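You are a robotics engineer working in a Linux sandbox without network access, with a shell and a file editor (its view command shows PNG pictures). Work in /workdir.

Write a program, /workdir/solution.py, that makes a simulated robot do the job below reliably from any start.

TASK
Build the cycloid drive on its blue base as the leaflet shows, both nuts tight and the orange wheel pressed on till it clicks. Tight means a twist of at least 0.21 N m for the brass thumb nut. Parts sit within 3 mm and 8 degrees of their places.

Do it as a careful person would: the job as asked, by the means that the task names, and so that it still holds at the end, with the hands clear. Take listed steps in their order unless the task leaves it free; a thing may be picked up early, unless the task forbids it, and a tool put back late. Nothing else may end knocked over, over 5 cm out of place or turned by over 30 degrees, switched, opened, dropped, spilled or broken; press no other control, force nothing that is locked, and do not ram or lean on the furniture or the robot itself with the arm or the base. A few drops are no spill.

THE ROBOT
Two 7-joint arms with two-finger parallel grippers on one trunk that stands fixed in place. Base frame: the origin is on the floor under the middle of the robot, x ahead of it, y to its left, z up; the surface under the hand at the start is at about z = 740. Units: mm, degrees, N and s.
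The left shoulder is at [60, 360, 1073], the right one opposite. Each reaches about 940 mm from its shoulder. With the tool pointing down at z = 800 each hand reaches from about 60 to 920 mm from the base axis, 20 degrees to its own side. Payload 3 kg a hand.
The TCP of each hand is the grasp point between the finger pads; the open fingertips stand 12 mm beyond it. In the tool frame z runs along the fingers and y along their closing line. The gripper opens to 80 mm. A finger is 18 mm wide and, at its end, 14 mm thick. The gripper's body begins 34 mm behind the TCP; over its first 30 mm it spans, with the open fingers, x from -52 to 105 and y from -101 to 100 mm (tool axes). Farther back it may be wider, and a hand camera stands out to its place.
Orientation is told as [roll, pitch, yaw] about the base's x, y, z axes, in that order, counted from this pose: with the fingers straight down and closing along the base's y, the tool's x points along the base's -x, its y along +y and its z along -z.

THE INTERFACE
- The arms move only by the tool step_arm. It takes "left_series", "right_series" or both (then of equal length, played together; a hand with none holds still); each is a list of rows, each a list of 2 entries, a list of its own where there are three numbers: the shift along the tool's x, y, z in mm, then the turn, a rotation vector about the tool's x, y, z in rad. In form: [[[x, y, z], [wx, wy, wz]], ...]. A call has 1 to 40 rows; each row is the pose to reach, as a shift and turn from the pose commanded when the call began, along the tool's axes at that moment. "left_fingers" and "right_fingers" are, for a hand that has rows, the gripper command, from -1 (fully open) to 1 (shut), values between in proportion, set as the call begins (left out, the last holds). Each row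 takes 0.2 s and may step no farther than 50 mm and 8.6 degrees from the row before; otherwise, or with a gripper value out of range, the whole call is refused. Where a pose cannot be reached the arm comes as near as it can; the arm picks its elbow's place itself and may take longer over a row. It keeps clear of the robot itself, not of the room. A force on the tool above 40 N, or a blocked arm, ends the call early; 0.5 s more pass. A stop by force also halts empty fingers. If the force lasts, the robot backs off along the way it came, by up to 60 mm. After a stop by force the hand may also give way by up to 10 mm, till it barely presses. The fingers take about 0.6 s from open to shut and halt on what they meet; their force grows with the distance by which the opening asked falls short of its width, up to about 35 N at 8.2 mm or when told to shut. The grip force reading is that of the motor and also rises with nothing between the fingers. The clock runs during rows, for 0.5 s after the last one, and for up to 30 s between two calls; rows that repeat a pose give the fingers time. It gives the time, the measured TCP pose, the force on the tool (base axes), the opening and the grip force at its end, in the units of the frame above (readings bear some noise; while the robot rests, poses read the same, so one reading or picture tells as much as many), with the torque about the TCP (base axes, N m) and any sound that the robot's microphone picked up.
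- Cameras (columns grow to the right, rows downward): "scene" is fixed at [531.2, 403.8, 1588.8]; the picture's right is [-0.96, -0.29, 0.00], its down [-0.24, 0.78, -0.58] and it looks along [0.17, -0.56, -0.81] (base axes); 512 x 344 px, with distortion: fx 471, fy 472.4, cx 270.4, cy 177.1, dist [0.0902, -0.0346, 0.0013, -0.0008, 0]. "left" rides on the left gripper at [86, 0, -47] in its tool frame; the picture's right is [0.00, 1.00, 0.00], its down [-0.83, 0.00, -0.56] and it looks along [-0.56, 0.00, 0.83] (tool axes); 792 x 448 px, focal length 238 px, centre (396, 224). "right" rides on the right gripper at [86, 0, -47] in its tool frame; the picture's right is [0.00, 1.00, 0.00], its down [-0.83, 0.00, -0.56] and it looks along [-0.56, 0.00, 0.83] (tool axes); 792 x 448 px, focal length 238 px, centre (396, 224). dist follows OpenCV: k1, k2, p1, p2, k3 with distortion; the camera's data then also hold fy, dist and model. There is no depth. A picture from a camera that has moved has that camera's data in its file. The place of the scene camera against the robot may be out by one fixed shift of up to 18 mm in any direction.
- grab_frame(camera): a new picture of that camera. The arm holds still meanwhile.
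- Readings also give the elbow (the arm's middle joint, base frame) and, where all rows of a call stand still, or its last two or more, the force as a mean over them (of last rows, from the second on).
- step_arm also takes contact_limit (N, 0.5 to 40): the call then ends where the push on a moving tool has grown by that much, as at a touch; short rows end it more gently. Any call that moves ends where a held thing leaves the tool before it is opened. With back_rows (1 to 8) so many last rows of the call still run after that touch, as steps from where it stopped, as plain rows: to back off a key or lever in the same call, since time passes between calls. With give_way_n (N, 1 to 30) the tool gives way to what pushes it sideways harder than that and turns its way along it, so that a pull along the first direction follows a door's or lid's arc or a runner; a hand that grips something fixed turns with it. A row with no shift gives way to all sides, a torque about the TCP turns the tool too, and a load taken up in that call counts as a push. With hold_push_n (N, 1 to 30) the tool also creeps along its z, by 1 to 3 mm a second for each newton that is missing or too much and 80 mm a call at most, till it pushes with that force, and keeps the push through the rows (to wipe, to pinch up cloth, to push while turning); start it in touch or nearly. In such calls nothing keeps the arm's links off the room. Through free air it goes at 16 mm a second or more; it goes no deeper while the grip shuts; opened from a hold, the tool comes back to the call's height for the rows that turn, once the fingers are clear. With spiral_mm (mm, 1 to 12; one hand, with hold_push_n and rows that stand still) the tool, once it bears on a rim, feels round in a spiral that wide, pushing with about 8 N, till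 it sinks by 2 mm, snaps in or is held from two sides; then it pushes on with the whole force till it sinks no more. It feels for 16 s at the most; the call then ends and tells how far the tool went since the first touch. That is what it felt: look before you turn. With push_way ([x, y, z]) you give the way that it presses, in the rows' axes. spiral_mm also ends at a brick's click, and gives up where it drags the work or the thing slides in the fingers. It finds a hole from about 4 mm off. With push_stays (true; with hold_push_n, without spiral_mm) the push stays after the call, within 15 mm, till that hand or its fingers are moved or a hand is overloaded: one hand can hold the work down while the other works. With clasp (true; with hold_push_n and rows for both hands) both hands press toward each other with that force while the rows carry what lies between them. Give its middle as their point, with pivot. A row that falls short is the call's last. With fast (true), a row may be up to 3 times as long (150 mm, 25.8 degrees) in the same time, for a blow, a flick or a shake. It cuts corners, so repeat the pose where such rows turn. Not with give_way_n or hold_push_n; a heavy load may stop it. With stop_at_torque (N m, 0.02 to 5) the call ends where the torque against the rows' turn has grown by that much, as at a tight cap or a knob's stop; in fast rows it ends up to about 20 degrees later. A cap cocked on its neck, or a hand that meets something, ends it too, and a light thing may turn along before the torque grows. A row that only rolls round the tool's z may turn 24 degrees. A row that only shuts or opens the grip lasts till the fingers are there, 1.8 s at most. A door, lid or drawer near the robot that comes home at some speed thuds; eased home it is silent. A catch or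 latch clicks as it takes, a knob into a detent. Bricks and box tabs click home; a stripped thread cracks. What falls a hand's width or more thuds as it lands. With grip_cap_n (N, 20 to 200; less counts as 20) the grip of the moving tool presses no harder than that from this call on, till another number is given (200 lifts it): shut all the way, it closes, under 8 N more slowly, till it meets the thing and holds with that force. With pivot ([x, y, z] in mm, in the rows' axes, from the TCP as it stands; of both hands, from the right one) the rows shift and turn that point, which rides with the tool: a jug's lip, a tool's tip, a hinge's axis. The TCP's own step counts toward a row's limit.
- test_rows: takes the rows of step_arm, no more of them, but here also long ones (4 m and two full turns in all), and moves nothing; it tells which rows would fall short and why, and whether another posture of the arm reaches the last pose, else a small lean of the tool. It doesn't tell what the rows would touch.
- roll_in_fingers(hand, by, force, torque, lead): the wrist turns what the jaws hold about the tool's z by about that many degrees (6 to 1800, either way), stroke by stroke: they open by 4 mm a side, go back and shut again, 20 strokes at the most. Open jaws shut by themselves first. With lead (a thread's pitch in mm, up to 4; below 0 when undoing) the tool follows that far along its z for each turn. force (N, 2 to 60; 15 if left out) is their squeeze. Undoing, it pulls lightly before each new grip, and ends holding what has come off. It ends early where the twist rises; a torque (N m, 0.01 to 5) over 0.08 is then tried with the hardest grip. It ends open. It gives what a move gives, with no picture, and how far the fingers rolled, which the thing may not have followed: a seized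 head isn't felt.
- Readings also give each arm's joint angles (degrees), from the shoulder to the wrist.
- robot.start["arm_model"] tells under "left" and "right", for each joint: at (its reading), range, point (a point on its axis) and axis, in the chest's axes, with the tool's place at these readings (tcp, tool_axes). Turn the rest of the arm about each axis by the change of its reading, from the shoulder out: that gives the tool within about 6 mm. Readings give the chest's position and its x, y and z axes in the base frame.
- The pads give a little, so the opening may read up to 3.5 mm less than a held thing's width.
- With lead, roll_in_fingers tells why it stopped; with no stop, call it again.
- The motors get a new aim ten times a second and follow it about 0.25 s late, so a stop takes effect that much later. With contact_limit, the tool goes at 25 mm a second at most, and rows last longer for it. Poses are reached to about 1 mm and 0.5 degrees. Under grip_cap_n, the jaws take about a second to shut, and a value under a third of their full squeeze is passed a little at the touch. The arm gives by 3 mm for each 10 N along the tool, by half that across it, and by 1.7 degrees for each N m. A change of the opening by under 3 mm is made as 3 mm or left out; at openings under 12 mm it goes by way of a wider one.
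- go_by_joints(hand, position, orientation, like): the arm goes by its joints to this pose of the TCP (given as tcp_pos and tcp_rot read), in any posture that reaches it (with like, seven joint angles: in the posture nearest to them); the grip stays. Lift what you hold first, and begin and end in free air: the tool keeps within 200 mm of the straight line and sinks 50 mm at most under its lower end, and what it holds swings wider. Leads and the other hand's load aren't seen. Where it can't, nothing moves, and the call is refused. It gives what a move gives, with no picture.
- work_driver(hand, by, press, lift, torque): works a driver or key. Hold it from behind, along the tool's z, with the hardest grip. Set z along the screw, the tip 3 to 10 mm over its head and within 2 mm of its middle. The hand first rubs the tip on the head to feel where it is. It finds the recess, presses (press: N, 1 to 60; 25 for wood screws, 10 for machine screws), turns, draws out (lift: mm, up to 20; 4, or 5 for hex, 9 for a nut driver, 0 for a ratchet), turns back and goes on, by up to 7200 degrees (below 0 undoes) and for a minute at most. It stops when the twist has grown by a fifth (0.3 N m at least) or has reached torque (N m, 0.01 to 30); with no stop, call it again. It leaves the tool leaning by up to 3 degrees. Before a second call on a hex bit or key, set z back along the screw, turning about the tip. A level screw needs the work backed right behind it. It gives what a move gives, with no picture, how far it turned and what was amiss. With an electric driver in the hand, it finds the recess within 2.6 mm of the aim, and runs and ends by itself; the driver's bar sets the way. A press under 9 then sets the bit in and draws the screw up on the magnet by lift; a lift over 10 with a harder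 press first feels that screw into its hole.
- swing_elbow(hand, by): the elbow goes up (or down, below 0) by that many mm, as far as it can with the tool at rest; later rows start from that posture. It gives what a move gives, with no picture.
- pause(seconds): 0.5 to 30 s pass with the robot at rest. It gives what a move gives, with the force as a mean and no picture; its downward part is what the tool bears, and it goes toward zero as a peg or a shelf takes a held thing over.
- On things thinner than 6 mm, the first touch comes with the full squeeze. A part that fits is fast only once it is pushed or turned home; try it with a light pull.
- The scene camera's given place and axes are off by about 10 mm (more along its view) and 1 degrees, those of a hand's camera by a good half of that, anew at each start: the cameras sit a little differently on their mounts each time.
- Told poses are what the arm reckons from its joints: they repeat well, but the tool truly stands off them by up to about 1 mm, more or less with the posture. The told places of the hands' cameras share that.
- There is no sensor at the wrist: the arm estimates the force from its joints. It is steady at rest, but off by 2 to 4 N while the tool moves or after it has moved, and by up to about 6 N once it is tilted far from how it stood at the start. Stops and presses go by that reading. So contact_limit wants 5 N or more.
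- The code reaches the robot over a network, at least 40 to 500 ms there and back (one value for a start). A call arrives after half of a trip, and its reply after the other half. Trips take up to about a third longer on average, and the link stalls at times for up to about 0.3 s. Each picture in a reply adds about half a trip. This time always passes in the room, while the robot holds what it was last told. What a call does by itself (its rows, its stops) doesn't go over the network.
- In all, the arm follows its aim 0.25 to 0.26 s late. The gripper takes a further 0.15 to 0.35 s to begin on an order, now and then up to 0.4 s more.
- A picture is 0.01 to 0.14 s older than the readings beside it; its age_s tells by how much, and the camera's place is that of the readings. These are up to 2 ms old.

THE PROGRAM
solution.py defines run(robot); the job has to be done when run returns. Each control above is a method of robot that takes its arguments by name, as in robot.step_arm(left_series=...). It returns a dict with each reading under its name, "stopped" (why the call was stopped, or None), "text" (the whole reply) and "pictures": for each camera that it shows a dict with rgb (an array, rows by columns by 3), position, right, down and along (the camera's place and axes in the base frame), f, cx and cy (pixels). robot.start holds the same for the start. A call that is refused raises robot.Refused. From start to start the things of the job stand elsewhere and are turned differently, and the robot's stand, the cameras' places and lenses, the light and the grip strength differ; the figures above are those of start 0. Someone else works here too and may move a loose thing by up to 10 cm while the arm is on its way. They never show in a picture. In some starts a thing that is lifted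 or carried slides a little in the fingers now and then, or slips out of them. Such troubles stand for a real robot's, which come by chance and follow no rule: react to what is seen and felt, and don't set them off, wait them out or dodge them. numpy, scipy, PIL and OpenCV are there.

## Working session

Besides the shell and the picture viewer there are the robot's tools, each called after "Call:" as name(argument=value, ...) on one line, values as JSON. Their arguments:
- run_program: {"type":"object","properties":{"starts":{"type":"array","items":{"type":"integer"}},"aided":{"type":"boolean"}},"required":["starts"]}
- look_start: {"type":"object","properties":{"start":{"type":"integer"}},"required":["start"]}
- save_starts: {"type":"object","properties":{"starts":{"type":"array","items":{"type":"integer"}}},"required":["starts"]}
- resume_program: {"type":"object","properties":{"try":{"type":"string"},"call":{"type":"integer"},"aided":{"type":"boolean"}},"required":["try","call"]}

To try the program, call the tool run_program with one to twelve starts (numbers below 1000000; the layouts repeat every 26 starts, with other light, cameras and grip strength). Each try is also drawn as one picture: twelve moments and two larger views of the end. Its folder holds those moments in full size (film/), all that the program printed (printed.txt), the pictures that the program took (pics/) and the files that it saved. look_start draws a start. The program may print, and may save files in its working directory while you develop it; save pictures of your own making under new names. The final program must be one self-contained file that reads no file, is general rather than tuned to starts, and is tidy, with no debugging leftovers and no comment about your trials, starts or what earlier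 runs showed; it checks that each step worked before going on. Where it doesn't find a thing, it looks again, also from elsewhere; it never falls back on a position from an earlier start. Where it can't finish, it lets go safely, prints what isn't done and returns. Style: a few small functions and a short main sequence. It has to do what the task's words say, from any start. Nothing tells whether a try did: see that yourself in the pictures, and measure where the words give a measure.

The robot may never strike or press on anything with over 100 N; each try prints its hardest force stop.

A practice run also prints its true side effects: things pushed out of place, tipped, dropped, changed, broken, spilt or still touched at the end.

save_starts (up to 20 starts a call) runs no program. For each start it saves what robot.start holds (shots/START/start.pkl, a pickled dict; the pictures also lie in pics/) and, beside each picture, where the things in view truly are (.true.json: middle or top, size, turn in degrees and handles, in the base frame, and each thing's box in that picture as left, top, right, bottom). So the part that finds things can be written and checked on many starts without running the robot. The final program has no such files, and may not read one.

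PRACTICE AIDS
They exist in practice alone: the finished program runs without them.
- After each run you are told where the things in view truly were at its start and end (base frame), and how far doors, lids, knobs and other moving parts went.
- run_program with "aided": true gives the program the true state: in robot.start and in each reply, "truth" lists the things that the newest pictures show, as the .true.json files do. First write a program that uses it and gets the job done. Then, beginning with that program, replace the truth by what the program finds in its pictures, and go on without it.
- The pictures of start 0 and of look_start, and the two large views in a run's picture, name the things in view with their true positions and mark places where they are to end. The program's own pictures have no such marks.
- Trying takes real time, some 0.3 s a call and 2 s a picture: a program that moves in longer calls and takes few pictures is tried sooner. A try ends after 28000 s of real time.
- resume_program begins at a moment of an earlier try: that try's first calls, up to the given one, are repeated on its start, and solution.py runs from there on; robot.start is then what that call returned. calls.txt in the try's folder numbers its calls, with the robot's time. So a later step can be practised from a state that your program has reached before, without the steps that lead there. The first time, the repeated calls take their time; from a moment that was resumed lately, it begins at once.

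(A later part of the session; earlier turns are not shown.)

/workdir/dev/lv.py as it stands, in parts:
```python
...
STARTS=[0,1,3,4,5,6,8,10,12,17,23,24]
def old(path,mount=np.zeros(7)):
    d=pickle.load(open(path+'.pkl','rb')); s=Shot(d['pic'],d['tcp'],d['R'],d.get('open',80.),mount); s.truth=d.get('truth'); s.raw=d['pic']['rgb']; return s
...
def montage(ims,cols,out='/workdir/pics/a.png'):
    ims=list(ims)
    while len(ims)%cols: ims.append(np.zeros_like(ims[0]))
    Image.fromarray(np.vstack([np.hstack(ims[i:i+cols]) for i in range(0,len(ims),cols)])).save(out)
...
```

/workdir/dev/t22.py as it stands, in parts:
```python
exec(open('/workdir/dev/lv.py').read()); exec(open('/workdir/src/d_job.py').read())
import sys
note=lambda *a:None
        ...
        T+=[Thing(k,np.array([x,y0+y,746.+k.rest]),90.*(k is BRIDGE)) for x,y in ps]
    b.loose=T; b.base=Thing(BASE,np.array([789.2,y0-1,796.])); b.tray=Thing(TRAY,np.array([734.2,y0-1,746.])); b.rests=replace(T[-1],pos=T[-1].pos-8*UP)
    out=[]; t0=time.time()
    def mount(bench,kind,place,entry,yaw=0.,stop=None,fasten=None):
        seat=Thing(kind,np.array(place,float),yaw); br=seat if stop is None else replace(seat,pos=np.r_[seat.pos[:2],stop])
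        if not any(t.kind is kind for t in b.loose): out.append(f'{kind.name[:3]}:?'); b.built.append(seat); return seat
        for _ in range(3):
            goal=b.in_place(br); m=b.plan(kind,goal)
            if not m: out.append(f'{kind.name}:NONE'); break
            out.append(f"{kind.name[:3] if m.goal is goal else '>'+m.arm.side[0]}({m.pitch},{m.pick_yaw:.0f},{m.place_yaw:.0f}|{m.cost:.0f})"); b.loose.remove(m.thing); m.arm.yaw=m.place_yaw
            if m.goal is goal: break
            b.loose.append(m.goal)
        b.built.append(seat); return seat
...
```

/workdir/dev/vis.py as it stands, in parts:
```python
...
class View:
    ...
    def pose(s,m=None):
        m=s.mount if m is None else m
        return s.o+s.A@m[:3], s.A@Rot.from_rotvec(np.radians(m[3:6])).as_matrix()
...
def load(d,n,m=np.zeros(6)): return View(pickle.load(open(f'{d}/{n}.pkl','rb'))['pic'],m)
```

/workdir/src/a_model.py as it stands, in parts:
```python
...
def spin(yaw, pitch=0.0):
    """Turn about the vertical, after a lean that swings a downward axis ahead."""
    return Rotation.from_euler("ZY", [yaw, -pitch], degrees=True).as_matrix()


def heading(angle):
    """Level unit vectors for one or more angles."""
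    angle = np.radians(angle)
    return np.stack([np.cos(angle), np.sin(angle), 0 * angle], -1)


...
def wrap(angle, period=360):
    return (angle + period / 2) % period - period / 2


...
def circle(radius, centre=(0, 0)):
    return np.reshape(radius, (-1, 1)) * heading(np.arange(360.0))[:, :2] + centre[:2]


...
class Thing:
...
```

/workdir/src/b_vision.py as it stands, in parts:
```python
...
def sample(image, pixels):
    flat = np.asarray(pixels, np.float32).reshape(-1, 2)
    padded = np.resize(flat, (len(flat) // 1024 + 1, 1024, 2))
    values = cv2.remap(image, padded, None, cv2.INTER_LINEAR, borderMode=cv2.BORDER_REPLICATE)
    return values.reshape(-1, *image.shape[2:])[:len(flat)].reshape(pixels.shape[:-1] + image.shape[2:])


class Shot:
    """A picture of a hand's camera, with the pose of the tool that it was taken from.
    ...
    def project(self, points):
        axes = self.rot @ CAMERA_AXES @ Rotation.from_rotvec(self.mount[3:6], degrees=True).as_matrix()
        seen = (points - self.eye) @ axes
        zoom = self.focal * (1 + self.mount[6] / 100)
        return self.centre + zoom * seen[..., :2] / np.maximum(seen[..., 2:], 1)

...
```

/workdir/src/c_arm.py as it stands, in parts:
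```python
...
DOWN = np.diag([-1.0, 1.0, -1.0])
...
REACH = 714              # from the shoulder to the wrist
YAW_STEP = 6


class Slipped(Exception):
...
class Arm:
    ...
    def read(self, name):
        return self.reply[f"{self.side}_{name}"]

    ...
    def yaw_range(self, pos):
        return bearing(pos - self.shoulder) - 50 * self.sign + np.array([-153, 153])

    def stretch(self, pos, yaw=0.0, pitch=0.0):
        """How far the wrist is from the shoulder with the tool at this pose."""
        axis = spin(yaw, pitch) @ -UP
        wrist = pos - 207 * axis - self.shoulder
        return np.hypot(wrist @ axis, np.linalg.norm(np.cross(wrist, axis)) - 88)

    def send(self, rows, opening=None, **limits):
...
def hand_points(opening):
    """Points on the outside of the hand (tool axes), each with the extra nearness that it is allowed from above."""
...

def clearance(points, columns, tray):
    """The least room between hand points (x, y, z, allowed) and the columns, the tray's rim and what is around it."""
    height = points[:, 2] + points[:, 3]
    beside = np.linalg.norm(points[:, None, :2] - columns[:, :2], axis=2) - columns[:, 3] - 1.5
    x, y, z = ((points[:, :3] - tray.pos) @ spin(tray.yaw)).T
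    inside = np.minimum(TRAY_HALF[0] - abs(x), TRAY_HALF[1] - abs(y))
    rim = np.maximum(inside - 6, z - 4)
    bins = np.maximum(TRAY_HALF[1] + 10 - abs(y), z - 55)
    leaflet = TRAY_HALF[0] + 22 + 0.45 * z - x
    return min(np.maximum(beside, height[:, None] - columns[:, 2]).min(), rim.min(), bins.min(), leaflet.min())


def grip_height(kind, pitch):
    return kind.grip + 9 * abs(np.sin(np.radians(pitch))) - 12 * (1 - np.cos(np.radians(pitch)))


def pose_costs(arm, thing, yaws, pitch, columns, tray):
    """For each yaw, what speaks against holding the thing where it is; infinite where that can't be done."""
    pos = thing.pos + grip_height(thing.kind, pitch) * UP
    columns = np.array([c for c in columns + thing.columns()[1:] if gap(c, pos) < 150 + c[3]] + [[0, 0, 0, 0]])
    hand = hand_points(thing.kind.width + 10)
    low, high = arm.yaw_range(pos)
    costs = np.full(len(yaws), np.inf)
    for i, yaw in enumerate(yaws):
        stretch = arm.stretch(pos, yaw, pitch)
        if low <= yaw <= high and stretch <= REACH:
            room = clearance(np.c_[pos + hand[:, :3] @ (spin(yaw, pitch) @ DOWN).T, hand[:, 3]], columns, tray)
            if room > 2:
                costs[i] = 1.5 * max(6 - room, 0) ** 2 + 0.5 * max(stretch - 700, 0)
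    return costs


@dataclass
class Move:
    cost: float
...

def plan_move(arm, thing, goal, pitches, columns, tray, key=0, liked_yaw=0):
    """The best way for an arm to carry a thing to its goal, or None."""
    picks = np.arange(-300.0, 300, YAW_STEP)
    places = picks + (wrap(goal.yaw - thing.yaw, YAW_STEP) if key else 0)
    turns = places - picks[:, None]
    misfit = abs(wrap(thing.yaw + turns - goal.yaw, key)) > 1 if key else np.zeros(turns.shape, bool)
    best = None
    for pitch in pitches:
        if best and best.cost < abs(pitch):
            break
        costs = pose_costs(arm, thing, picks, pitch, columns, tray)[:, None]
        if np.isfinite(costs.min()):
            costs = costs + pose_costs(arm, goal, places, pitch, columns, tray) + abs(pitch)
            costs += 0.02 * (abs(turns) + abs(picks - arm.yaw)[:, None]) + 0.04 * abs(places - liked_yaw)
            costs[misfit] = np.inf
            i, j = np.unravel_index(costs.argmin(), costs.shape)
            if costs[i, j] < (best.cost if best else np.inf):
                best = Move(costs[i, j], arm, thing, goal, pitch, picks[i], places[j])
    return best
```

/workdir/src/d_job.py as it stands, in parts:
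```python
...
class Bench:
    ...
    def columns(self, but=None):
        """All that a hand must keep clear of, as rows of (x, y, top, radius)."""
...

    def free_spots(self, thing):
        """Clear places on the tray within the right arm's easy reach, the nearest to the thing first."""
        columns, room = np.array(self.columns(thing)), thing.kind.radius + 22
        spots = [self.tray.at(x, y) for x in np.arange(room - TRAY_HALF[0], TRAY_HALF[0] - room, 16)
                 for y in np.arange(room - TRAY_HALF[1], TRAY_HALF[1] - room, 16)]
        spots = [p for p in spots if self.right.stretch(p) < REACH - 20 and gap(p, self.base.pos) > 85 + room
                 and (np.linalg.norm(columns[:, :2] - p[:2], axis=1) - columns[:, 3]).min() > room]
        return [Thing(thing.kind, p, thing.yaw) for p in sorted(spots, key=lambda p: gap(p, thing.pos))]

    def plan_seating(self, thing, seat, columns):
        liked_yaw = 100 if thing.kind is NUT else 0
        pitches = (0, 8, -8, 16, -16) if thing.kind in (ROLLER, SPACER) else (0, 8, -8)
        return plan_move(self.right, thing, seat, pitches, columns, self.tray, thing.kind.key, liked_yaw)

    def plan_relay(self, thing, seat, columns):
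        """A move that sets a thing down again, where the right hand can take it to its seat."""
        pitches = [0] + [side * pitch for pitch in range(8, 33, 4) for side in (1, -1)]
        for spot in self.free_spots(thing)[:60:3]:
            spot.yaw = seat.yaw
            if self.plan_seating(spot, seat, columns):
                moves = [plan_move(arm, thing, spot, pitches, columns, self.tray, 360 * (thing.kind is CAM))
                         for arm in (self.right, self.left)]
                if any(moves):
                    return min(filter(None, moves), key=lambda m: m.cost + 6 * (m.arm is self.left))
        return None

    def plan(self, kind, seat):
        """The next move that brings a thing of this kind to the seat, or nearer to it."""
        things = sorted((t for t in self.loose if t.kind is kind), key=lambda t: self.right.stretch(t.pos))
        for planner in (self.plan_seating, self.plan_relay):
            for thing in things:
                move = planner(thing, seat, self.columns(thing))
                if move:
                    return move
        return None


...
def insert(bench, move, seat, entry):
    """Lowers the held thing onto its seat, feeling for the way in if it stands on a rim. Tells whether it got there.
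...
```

```bash
cd /workdir && python - <<'EOF'
import re
p='src/c_arm.py'; s=open(p).read()
s=s.replace('''YAW_STEP = 6
''','''YAW_STEP = 6
YAWS = np.arange(-300.0, 300, YAW_STEP)
''')
s=s.replace('''        """How far the wrist is from the shoulder with the tool at this pose."""
        axis = spin(yaw, pitch) @ -UP
        wrist = pos - 207 * axis - self.shoulder
        return np.hypot(wrist @ axis, np.linalg.norm(np.cross(wrist, axis)) - 88)
''','''        """How far the wrist is from the shoulder with the tool at this pose, for one or more yaws."""
        axis = np.sin(np.radians(pitch)) * heading(yaw) - np.cos(np.radians(pitch)) * UP
        wrist = pos - 207 * axis - self.shoulder
        return np.hypot((wrist * axis).sum(-1), np.linalg.norm(np.cross(wrist, axis), axis=-1) - 88)
''')
a=s.index('def clearance('); b=s.index('def grip_height')
s=s[:a]+'''def clearance(points, allowed, columns, tray):
    """For each set of hand points, the least room to the columns, the tray's rim and what stands around it."""
    x, y, z = np.moveaxis((points - tray.pos) @ spin(tray.yaw), -1, 0)
    rim = np.maximum(np.minimum(TRAY_HALF[0] - abs(x), TRAY_HALF[1] - abs(y)) - 6, z + allowed - 4)
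    bins = np.maximum(TRAY_HALF[1] + 10 - abs(y), z - 55)
    leaflet = TRAY_HALF[0] + 22 + 0.45 * z - x
    room = np.min([rim, bins, leaflet, z + allowed], axis=0)
    for column_x, column_y, top, radius in columns:
        beside = np.hypot(points[..., 0] - column_x, points[..., 1] - column_y) - radius - 1.5
        room = np.minimum(room, np.maximum(beside, points[..., 2] + allowed - top))
    return room.min(-1)


'''+s[b:]
a=s.index('def pose_costs('); b=s.index('@dataclass\nclass Move')
s=s[:a]+'''def pose_costs(arm, thing, yaws, pitch, columns, tray):
    """For each yaw, what speaks against holding the thing where it is; infinite where that can't be done."""
    pos = thing.pos + grip_height(thing.kind, pitch) * UP
    low, high = arm.yaw_range(pos)
    stretch = arm.stretch(pos, yaws, pitch)
    reached = (low <= yaws) & (yaws <= high) & (stretch <= REACH)
    room = np.zeros(len(yaws))
    if reached.any():
        hand = hand_points(thing.kind.width + 10)
        points = pos + np.array([hand[:, :3] @ (spin(yaw, pitch) @ DOWN).T for yaw in yaws[reached]])
        near = [c for c in columns + thing.columns()[1:] if gap(c, pos) < 150 + c[3]]
        room[reached] = clearance(points, hand[:, 3], near, tray)
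    return np.where(room > 2, 1.5 * np.maximum(6 - room, 0) ** 2 + 0.5 * np.maximum(stretch - 700, 0), np.inf)


'''+s[b:]
a=s.index('def plan_move(')
s=s[:a]+'''def plan_move(arm, thing, goal, pitches, columns, tray, key=0, liked_yaw=0):
    """The best way for an arm to carry a thing to its goal, or None."""
    places = YAWS + (wrap(goal.yaw - thing.yaw, YAW_STEP) if key else 0)
    turns = places - YAWS[:, None]
    misfit = abs(wrap(thing.yaw + turns - goal.yaw, key)) > 1 if key else np.zeros(turns.shape, bool)
    best = None
    for pitch in pitches:
        if best and best.cost < abs(pitch):
            break
        costs = pose_costs(arm, goal, places, pitch, columns, tray) + 0.04 * abs(places - liked_yaw) + abs(pitch)
        if np.isfinite(costs.min()):
            costs = costs + pose_costs(arm, thing, YAWS, pitch, columns, tray)[:, None]
            costs += 0.02 * (abs(turns) + abs(YAWS - arm.yaw)[:, None])
            costs[misfit] = np.inf
            i, j = np.unravel_index(costs.argmin(), costs.shape)
            if costs[i, j] < (best.cost if best else np.inf):
                best = Move(costs[i, j], arm, thing, goal, pitch, YAWS[i], places[j])
    return best

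'''
open(p,'w').write(s)
p='src/d_job.py'; s=open(p).read()
a=s.index('    def plan_relay('); b=s.index('    def plan(self')
s=s[:a]+'''    def plan_relay(self, thing, seat, columns):
        """A move that sets a thing down again, where the right hand can take it to its seat."""

        def strain(arm, thing, pitch):
            return pose_costs(arm, thing, YAWS, pitch, columns, self.tray).min()

        ways = [(strain(arm, thing, pitch) + abs(pitch) + 6 * (arm is self.left), arm, pitch)
                for arm in (self.right, self.left) for pitch in range(-44, 45, 4)]
        spots = self.free_spots(thing, seat.yaw)
        for _, arm, pitch in sorted((way for way in ways if np.isfinite(way[0])), key=lambda way: way[0])[:6]:
            for spot in spots:
                if strain(arm, spot, pitch) < 4 and strain(self.right, spot, 0) < 1:
                    move = plan_move(arm, thing, spot, [pitch], columns, self.tray, 360 * (thing.kind is CAM))
                    if move and self.plan_seating(spot, seat, columns):
                        return move
        return None

'''+s[b:]
s=s.replace('def free_spots(self, thing):','def free_spots(self, thing, yaw):').replace('Thing(thing.kind, p, thing.yaw) for p in sorted','Thing(thing.kind, p, yaw) for p in sorted')
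open(p,'w').write(s)
p='dev/t22.py'; s=open(p).read()
s=s.replace("    b.loose=T;","    T.insert(0,Thing(WHEEL,np.array([635.,y0-257,746.]))) if L==0 else None\n    b.loose=T;")
s=s.replace("out.append(f\"{kind.name[:3] if m.goal is goal else '>'+m.arm.side[0]}({m.pitch},{m.pick_yaw:.0f},{m.place_yaw:.0f}|{m.cost:.0f})\")","out.append(f\"{kind.name[:3] if m.goal is goal else '>'+m.arm.side[0]}({m.pitch}|{m.cost:.0f})\" if V==0 else f\"{kind.name[:3] if m.goal is goal else '>'+m.arm.side[0]}({m.pitch},{m.pick_yaw:.0f},{m.place_yaw:.0f}|{m.cost:.0f})\"+('' if m.goal is goal else str((m.goal.pos[:2]-[0,y0]).round().tolist())))")
s=s.replace("import sys","import sys,os; V=int(os.environ.get('V',0))")
open(p,'w').write(s)
EOF
V=1 python dev/t22.py 0 1 3 8; python dev/t22.py 2 4 5 6 7 9 10 11 12 13 14 15 16 17 18 19 20 21 22 23 24 25 | sed 's/cam([^)]*) //g'
```

```text
0 -125.0 3 cam(0,-12,-12|1) cam(0,84,0|4) rol(16,48,0|19) >l(-4,-156,-18|11)[738.0, 128.0] rol(8,-12,72|13) >l(-36,-222,-180|50)[738.0, 128.0] rol(0,72,78|3) >l(0,-108,-48|5)[690.0, 208.0] rol(0,48,-6|2) >l(-16,-210,60|33)[738.0, 128.0] rol(0,-18,6|1) roller:NONE >r(0,6,30|3)[818.0, -192.0] lob(-8,-60,-60|20) hub(0,18,-2|2) spa(8,12,78|13) spa(16,60,90|21) bri(0,60,60|5) top(0,0,0|5) nut(0,0,96|2) nut(0,96,96|1) whe(0,84,0|3)
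1 -75.0 3 cam(8,-12,-12|9) cam(0,84,0|4) >l(-4,-138,-18|15)[722.0, 96.0] rol(8,-6,6|15) >l(0,-24,-12|1)[722.0, 96.0] rol(8,-6,66|22) >l(20,-54,0|27)[722.0, 96.0] rol(0,-72,-72|8) >l(0,-72,-12|3)[722.0, 96.0] rol(0,-72,-6|2) >l(-12,-210,-228|31)[722.0, 96.0] rol(0,-12,6|1) >l(-32,-120,-174|48)[722.0, 96.0] rol(0,-12,0|1) lob(8,-36,120|27) hub(0,0,0|2) spa(16,6,72|21) >l(0,-108,-72|5)[625.0, 239.0] spa(0,72,84|4) bri(0,60,60|5) top(0,0,0|5) nut(0,0,96|2) nut(8,60,60|10) whe:?
3 -175.0 2 cam(0,-12,-12|1) cam(0,84,0|4) rol(8,42,0|10) rol(16,24,96|22) >l(0,-72,-66|9)[690.0, 224.0] rol(0,78,78|3) >r(-24,210,108|34)[754.0, 128.0] rol(0,66,-6|3) >r(-28,204,114|45)[754.0, 144.0] rol(0,54,6|3) roller:NONE >r(0,42,48|3)[818.0, -208.0] lob(-8,60,60|19) hub(0,0,0|1) spa(0,24,84|5) spa(8,84,84|11) bri(0,60,60|5) top(0,102,0|10) nut(0,0,96|2) nut(0,96,96|0) whe:?
8 -275.0 1 cam(0,-12,-12|1) cam(0,-72,0|3) rol(0,36,0|1) rol(0,24,72|5) rol(8,72,78|13) rol(8,18,78|18) rol(16,18,-78|23) >r(32,60,60|43)[770.0, 208.0] rol(0,48,0|1) lob(-8,138,62|34) hub(0,0,0|1) spa(0,-78,-84|5) spa(0,-72,-84|4) bri(0,-60,-60|5) top(0,6,0|5) nut(0,0,96|2) nut(0,96,96|0) whe:?
2 -175.0 2 rol(8|10) rol(16|22) >l(0|9) rol(0|3) >r(-24|34) rol(0|3) >r(-28|45) rol(0|3) roller:NONE lob(-8|26) hub(0|1) spa(0|5) spa(8|11) bri(0|5) top(0|5) nut(0|2) nut(0|0) whe:?
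4 -175.0 2 rol(8|10) rol(16|22) >l(0|9) rol(0|3) >r(-24|34) rol(0|3) >r(-28|45) rol(0|3) roller:NONE lob(-8|28) hub(0|1) spa(0|5) spa(8|11) bri(0|5) top(0|5) nut(0|2) nut(0|0) whe:?
5 -175.0 2 rol(8|10) rol(16|22) >l(0|9) rol(0|3) >r(-24|34) rol(0|3) >r(-28|45) rol(0|3) roller:NONE >r(0|3) lob(-8|19) hub(0|1) spa(0|5) spa(8|11) bri(0|5) top(0|5) nut(0|2) nut(0|0) whe:?
6 -175.0 1 rol(8|10) rol(16|22) >l(0|9) rol(0|3) >r(-24|34) rol(0|3) >r(-28|45) rol(0|3) roller:NONE lob(-8|23) hub(0|1) spa(0|5) spa(8|11) bri(0|5) top(0|5) nut(0|2) nut(0|0) whe:?
7 -75.0 2 >l(-4|15) rol(8|15) >l(0|1) rol(8|22) >l(20|27) rol(0|8) >l(0|3) rol(0|2) >l(-12|31) rol(0|1) >l(-32|48) rol(0|1) >r(0|3) lob(-8|21) hub(0|1) spa(16|21) >l(0|5) spa(0|4) bri(0|5) top(0|5) nut(0|2) nut(8|10) whe:?
9 -175.0 2 rol(8|10) rol(16|22) >l(0|9) rol(0|3) >r(-24|34) rol(0|3) >r(-28|45) rol(0|3) roller:NONE lob(-8|27) hub(0|1) spa(0|5) spa(8|11) bri(0|5) top(0|5) nut(0|2) nut(0|0) whe:?
10 -125.0 2 rol(16|19) >l(-4|11) rol(8|13) >l(-36|50) rol(0|3) >l(0|5) rol(0|2) >l(-16|33) rol(0|1) roller:NONE >r(0|3) lob(-8|20) hub(0|1) spa(8|13) spa(16|21) bri(0|5) top(0|5) nut(0|2) nut(0|1) whe:?
11 -175.0 1 rol(8|10) rol(16|22) >l(0|9) rol(0|3) >r(-24|34) rol(0|3) >r(-28|45) rol(0|3) roller:NONE >r(0|3) lob(-8|19) hub(0|1) spa(0|5) spa(8|11) bri(0|5) top(0|5) nut(0|2) nut(0|0) whe:?
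12 -175.0 1 rol(8|10) rol(16|22) >l(0|9) rol(0|3) >r(-24|34) rol(0|3) >r(-28|45) rol(0|3) roller:NONE lob(8|34) hub(0|2) spa(0|5) spa(8|11) bri(0|5) top(0|11) nut(0|2) nut(0|0) whe:?
13 -275.0 1 rol(0|1) rol(0|5) rol(8|13) rol(8|18) rol(16|23) >r(32|43) rol(0|1) lob(8|28) hub(0|2) spa(0|5) spa(0|3) bri(0|5) top(0|5) nut(0|2) nut(0|0) whe:?
14 -175.0 2 rol(8|10) rol(16|22) >l(0|9) rol(0|3) >r(-24|34) rol(0|3) >r(-28|45) rol(0|3) roller:NONE >r(0|3) lob(-8|19) hub(0|1) spa(0|5) spa(8|11) bri(0|5) top(0|5) nut(0|2) nut(0|0) whe:?
15 -75.0 4 >l(-4|15) rol(8|15) >l(0|1) rol(8|22) >l(20|27) rol(0|8) >l(0|3) rol(0|2) >l(-12|31) rol(0|1) >l(-32|48) rol(0|1) lob(-8|22) hub(0|1) spa(16|21) >l(0|5) spa(0|4) bri(0|5) top(0|9) nut(0|2) nut(8|10) whe:?
16 -275.0 1 rol(0|1) rol(0|5) rol(8|13) rol(8|18) rol(16|23) >r(32|43) rol(0|1) >r(0|3) lob(-8|20) hub(0|1) spa(0|5) spa(0|4) bri(0|5) top(0|5) nut(0|2) nut(0|0) whe:?
17 -175.0 3 rol(8|10) rol(16|22) >l(0|9) rol(0|3) >r(-24|34) rol(0|3) >r(-28|45) rol(0|3) roller:NONE >r(-12|19) lob(-8|18) hub(0|1) spa(0|5) spa(8|11) bri(0|5) top(0|5) nut(0|2) nut(0|0) whe:?
18 -125.0 3 rol(16|19) >l(-4|11) rol(8|13) >l(-36|50) rol(0|3) >l(0|5) rol(0|2) >l(-16|33) rol(0|1) roller:NONE >r(0|3) lob(-8|20) hub(0|1) spa(8|13) spa(16|21) bri(0|5) top(0|5) nut(0|2) nut(0|1) whe:?
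19 -275.0 1 rol(0|1) rol(0|5) rol(8|13) rol(8|18) rol(16|23) >r(32|43) rol(0|1) >r(0|3) lob(-8|20) hub(0|1) spa(0|5) spa(0|4) bri(0|5) top(0|5) nut(0|2) nut(0|0) whe:?
20 -175.0 1 rol(8|10) rol(16|22) >l(0|9) rol(0|3) >r(-24|34) rol(0|3) >r(-28|45) rol(0|3) roller:NONE lob(-8|23) hub(0|1) spa(0|5) spa(8|11) bri(0|5) top(0|5) nut(0|2) nut(0|0) whe:?
21 -125.0 2 rol(16|19) >l(-4|11) rol(8|13) >l(-36|50) rol(0|3) >l(0|5) rol(0|2) >l(-16|33) rol(0|1) roller:NONE >r(0|3) lob(-8|20) hub(0|1) spa(8|13) spa(16|21) bri(0|5) top(0|5) nut(0|2) nut(0|1) whe:?
22 -125.0 2 rol(16|19) >l(-4|11) rol(8|13) >l(-36|50) rol(0|3) >l(0|5) rol(0|2) >l(-16|33) rol(0|1) roller:NONE >r(0|1) lob(-8|22) hub(0|1) spa(8|13) spa(16|21) bri(0|5) top(0|9) nut(0|2) nut(0|1) whe:?
23 -175.0 1 rol(8|10) rol(16|22) >l(0|9) rol(0|3) >r(-24|34) rol(0|3) >r(-28|45) rol(0|3) roller:NONE lob(-8|20) hub(0|1) spa(0|5) spa(8|11) bri(0|5) top(8|13) nut(0|2) nut(0|0) whe:?
24 -175.0 2 rol(8|10) rol(16|22) >l(0|9) rol(0|3) >r(-24|34) rol(0|3) >r(-28|45) rol(0|3) roller:NONE lob(-8|29) hub(0|1) spa(0|5) spa(8|11) bri(0|5) top(0|8) nut(0|2) nut(0|0) whe:?
25 -175.0 1 rol(8|10) rol(16|22) >l(0|9) rol(0|3) >r(-24|34) rol(0|3) >r(-28|45) rol(0|3) roller:NONE lob(-8|24) hub(0|1) spa(0|5) spa(8|11) bri(0|5) top(0|5) nut(0|2) nut(0|0) whe:?
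```

```bash
cd /workdir && sed -i "s/if not m: out.append(f'{kind.name}:NONE'); break/if not m: out.append(f'{kind.name}:NONE'+str([(t.pos[:2]-[0,y0]).tolist() for t in b.loose if t.kind is kind])); globals().update(LB=(b,goal,list(b.loose),list(b.built))); break/" dev/t22.py && cat >> dev/t22.py <<'EOF'
if V==2:
    b,goal,b.loose,b.built=LB; t=[t for t in b.loose if t.kind is goal.kind][0]; cols=b.columns(t)
    for arm in (b.right,b.left):
        print(arm.side,[(p,round(float(pose_costs(arm,t,YAWS,p,cols,b.tray).min()),1)) for p in range(-44,45,4)])
    print(pose_costs(b.right,goal,YAWS,0,cols,b.tray).min())
EOF
V=2 python dev/t22.py 3
```

```text
3 -175.0 2 cam(0,-12,-12|1) cam(0,84,0|4) rol(8,42,0|10) rol(16,24,96|22) >l(0,-72,-66|9)[690.0, 224.0] rol(0,78,78|3) >r(-24,210,108|34)[754.0, 128.0] rol(0,66,-6|3) >r(-28,204,114|45)[754.0, 144.0] rol(0,54,6|3) roller:NONE[[845.0, 240.0]] >r(0,42,48|3)[818.0, -208.0] lob(-8,60,60|19) hub(0,0,0|1) spa(0,24,84|5) spa(8,84,84|11) bri(0,60,60|5) top(0,102,0|10) nut(0,0,96|2) nut(0,96,96|0) whe:?
right [(-44, inf), (-40, inf), (-36, inf), (-32, inf), (-28, inf), (-24, inf), (-20, inf), (-16, inf), (-12, inf), (-8, inf), (-4, inf), (0, inf), (4, inf), (8, inf), (12, inf), (16, inf), (20, inf), (24, inf), (28, inf), (32, inf), (36, inf), (40, inf), (44, inf)]
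left [(-44, inf), (-40, inf), (-36, inf), (-32, inf), (-28, inf), (-24, inf), (-20, inf), (-16, inf), (-12, inf), (-8, inf), (-4, inf), (0, inf), (4, inf), (8, inf), (12, inf), (16, inf), (20, inf), (24, inf), (28, inf), (32, inf), (36, inf), (40, inf), (44, inf)]
0.0
```

```bash
cd /workdir && ls shots/3/pics runs/007_start3 && python - <<'EOF'
exec(open('/workdir/dev/lv.py').read())
ims=[np.array(Image.open(glob.glob(f'shots/{L}/pics/*left.png')[0]).convert('RGB'))[100:400] for L in (0,1,3,8,4,12)]
montage(ims,2)
EOF
```

```text
runs/007_start3:
calls.txt
film
film.png
lv0.pkl
pics
printed.txt
solution.py
sv0.pkl
sv1.pkl
sv2.pkl
sv3.pkl

shots/3/pics:
000_left.json
000_left.png
000_left.true.json
000_right.json
000_right.png
000_right.true.json
000_scene.json
000_scene.png
000_scene.true.json
```

View /workdir/pics/a.png

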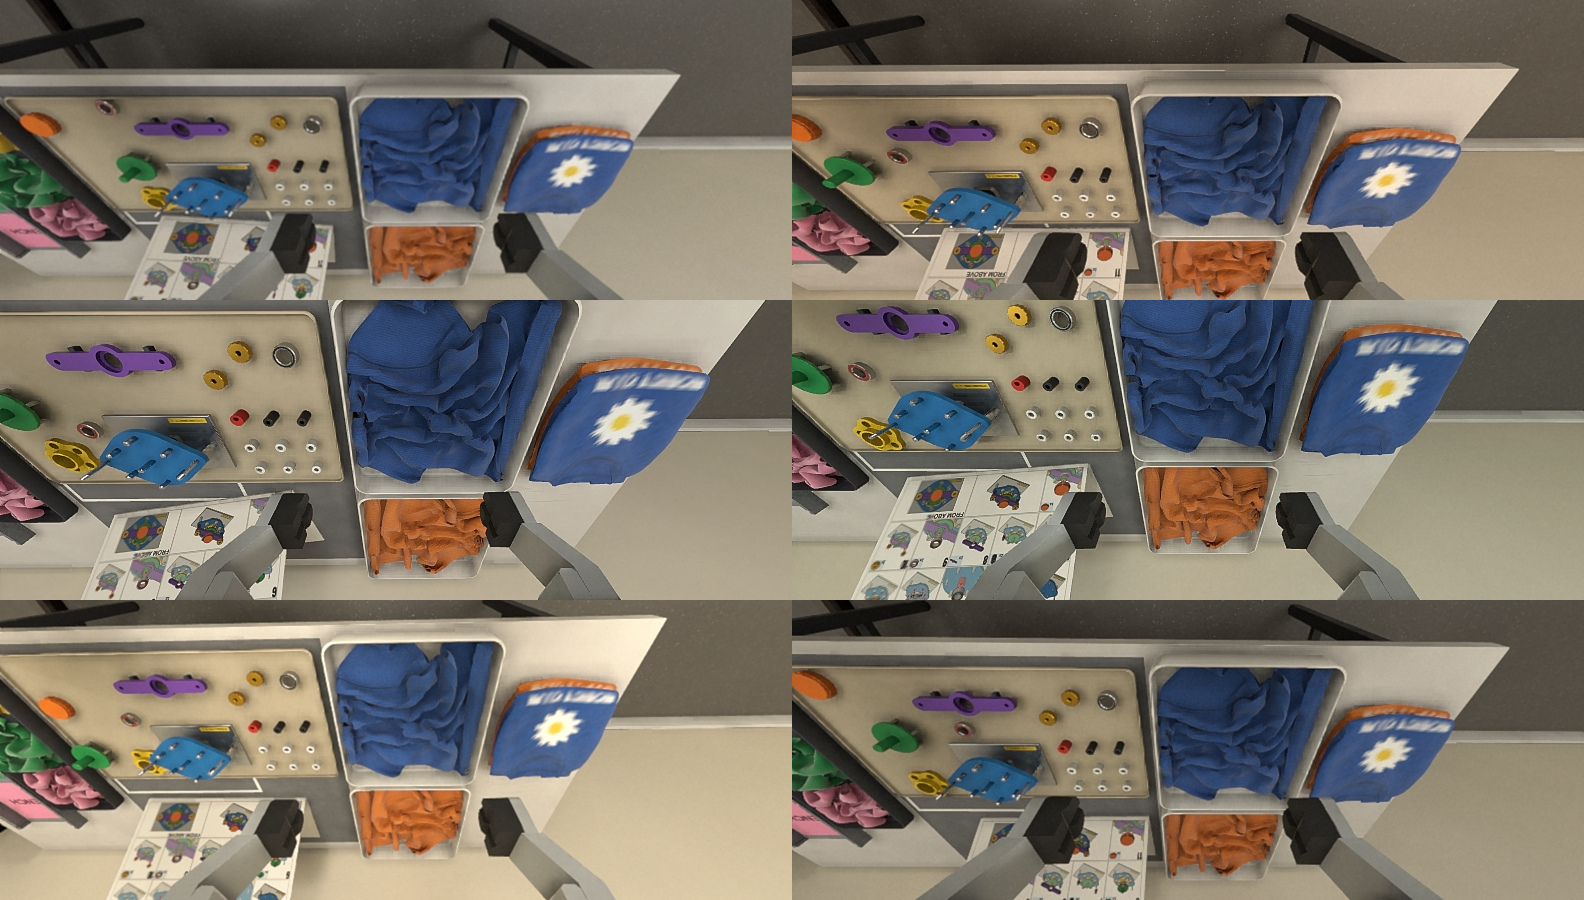

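```bash
cd /workdir && python - <<'EOF'
exec(open('/workdir/dev/lv.py').read())
cal=pickle.load(open('dev/cal12.pkl','rb'))
ims=[]
for s in (3,):
  m,bp,by,ml=cal[s]; y0=round((bp[1]+1)/25)*25
  for n in ('sv2','sv3','lv0','sv1'):
    v=old(f'runs/007_start{s}/{n}',ml if n[0]=='l' else m); print(n,v.pos,v.eye)
    im=v.raw.copy()
    for z,y,col in ((790,300,(255,0,0)),(780,300,(0,255,0))):
        for p in v.project(np.array([[x,y0+y,z] for x in range(560,1000,20)],float)): cv2.circle(im,tuple(np.round(p).astype(int).tolist()),1,col,-1)
    ims.append(im)
montage(ims,2)
EOF
```

```text
sv2 [680.3 -26.3 894.8] [588.3  -28.19 945.42]
sv3 [640.6  26.  814.6] [548.77  24.46 865.56]
lv0 [681.  -22.8 918. ] [593.79   8.02 977.42]
sv1 [ 770.1 -175.   901.1] [ 678.36 -176.45  952.22]
```

View /workdir/pics/a.png

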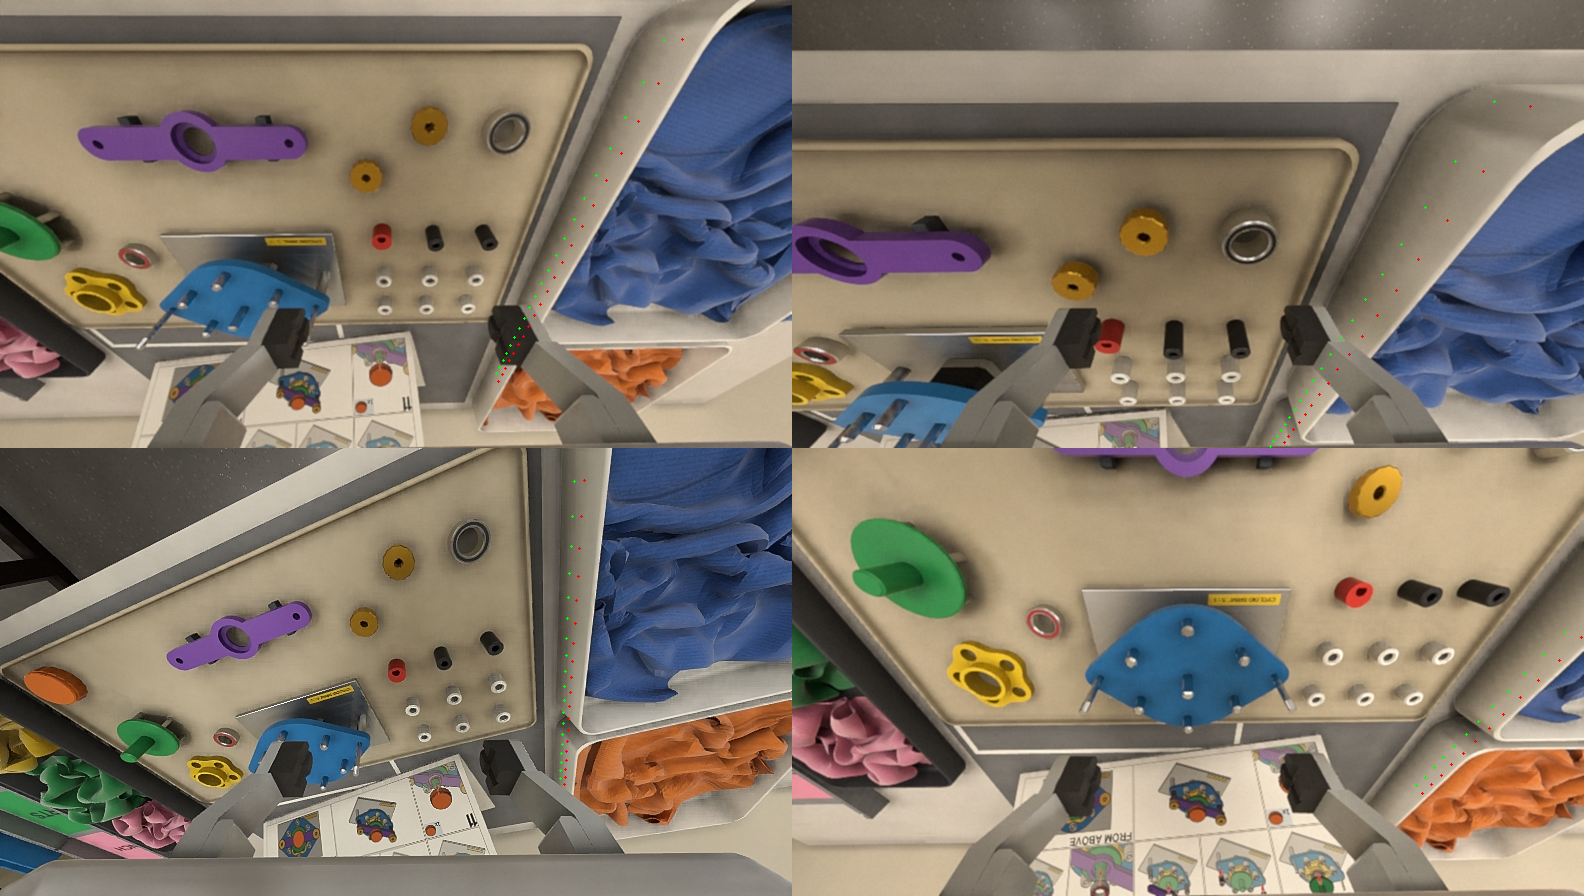

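```bash
cd /workdir && python - <<'EOF'
exec(open('/workdir/dev/lv.py').read())
cal=pickle.load(open('dev/cal12.pkl','rb'))
m,bp,by,ml=cal[3]; y0=-175
P={'sv2':[(687,50),(632,160),(590,235),(547,315)],'sv3':[(728,150),(648,270),(593,350),(533,435)],'lv0':[(603,22),(588,152),(577,262)],'sv1':[(778,220),(708,279)]}
V={n:old(f'runs/007_start3/{n}',ml if n[0]=='l' else m) for n in P}
def res(x):
    r=[]
    for n,ps in P.items():
        a,b=V[n].project(np.array([[650,y0+x[0]-80*x[2],x[1]],[850,y0+x[0]+120*x[2],x[1]]])); d=(b-a)/np.linalg.norm(b-a)
        r+=[d[0]*(p[1]-a[1])-d[1]*(p[0]-a[0]) for p in ps]
    return r
f=least_squares(res,[300,790,0]); print(f.x,f.fun)
ims=[]
for s in STARTS[:12]:
    m,bp,by,ml=cal[s]; y0=round((bp[1]+1)/25)*25; v=old(f'runs/007_start{s}/sv2',m); im=v.raw.copy()
    for p in v.project(np.array([[x,y0+f.x[0],f.x[1]] for x in range(560,1000,20)],float)): cv2.circle(im,tuple(np.round(p).astype(int).tolist()),1,(255,0,0),-1)
    for p in v.project(np.array([[912,y0+y,746] for y in range(-200,280,20)],float)): cv2.circle(im,tuple(np.round(p).astype(int).tolist()),1,(0,255,0),-1)
    ims.append(im[150:,100:620])
montage(ims,3)
EOF
```

```text
[308.75 794.52   0.04] [  3.52  -0.03   1.52   1.59   5.45  -3.88  -8.78 -12.75  -5.48   2.26   7.13   2.37   8.1 ]
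```

View /workdir/pics/a.png

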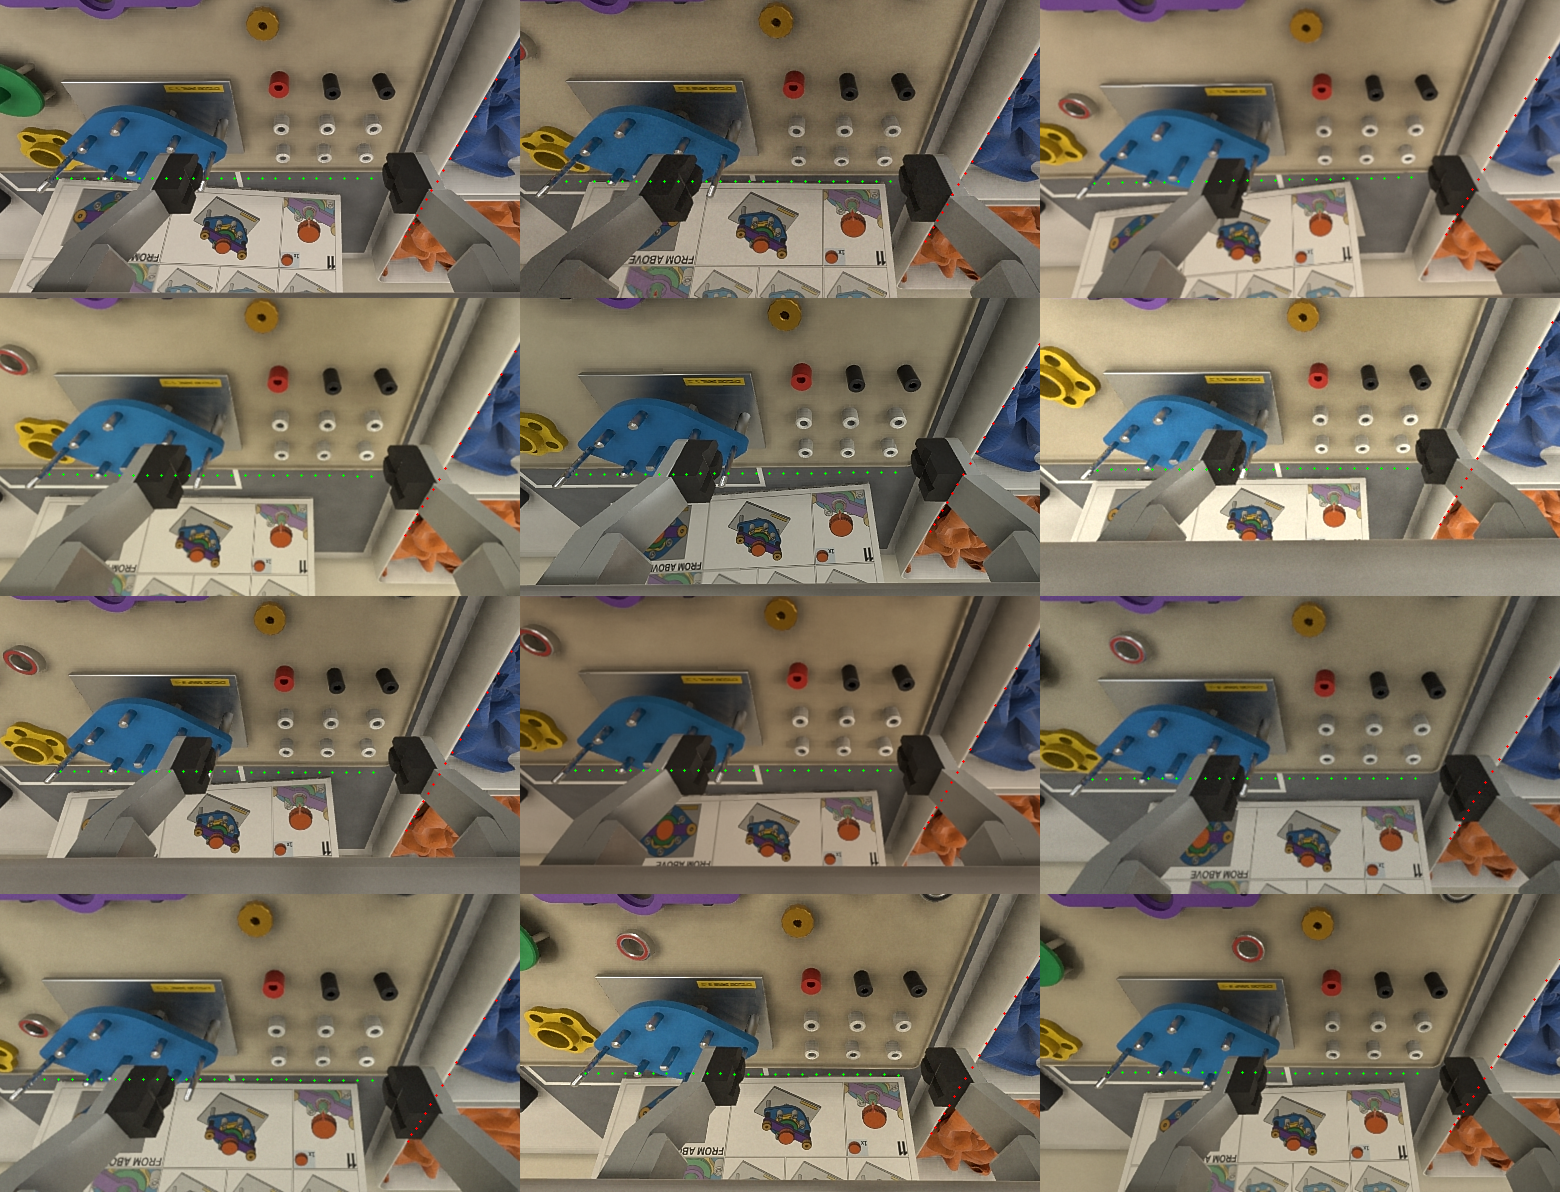

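```bash
cd /workdir && python - <<'EOF'
exec(open('/workdir/dev/lv.py').read())
cal=pickle.load(open('dev/cal12.pkl','rb'))
s=8; m,bp,by,ml=cal[s]; y0=-275
V=[old(f'runs/007_start{s}/{n}',ml if n[0]=='l' else m) for n in ('sv3','sv2','lv0')]
st=pickle.load(open(f'shots/{s}/start.pkl','rb'))
v=Shot(st['pictures']['left'],np.array(st['left_tcp_pos']),Rotation.from_euler('xyz',st['left_tcp_rot'],degrees=True).as_matrix()@DOWN,80,ml); V.append(v)
rows=[]
for v in V:
    print(v.eye-[0,y0,0]); ims=[]
    for z in (785,795,805):
        g=np.stack(np.meshgrid(np.arange(600,950,1.),y0+np.arange(280,340,.5),[z],indexing='xy'),-1)[:,:,0]
        im=sample(v.rgb,v.project(g)).astype(np.uint8).copy()
        for y in range(280,340,10): im[int((y-280)*2),::6]=(255,0,0)
        ims.append(im)
    rows.append(np.hstack(ims))
Image.fromarray(np.vstack(rows)).resize((1575,720)).save('pics/a.png')
EOF
```

```text
[550.88 198.68 874.08]
[590.78 145.63 952.31]
[596.57 181.02 977.08]
[ 567.82  416.7  1125.03]
```

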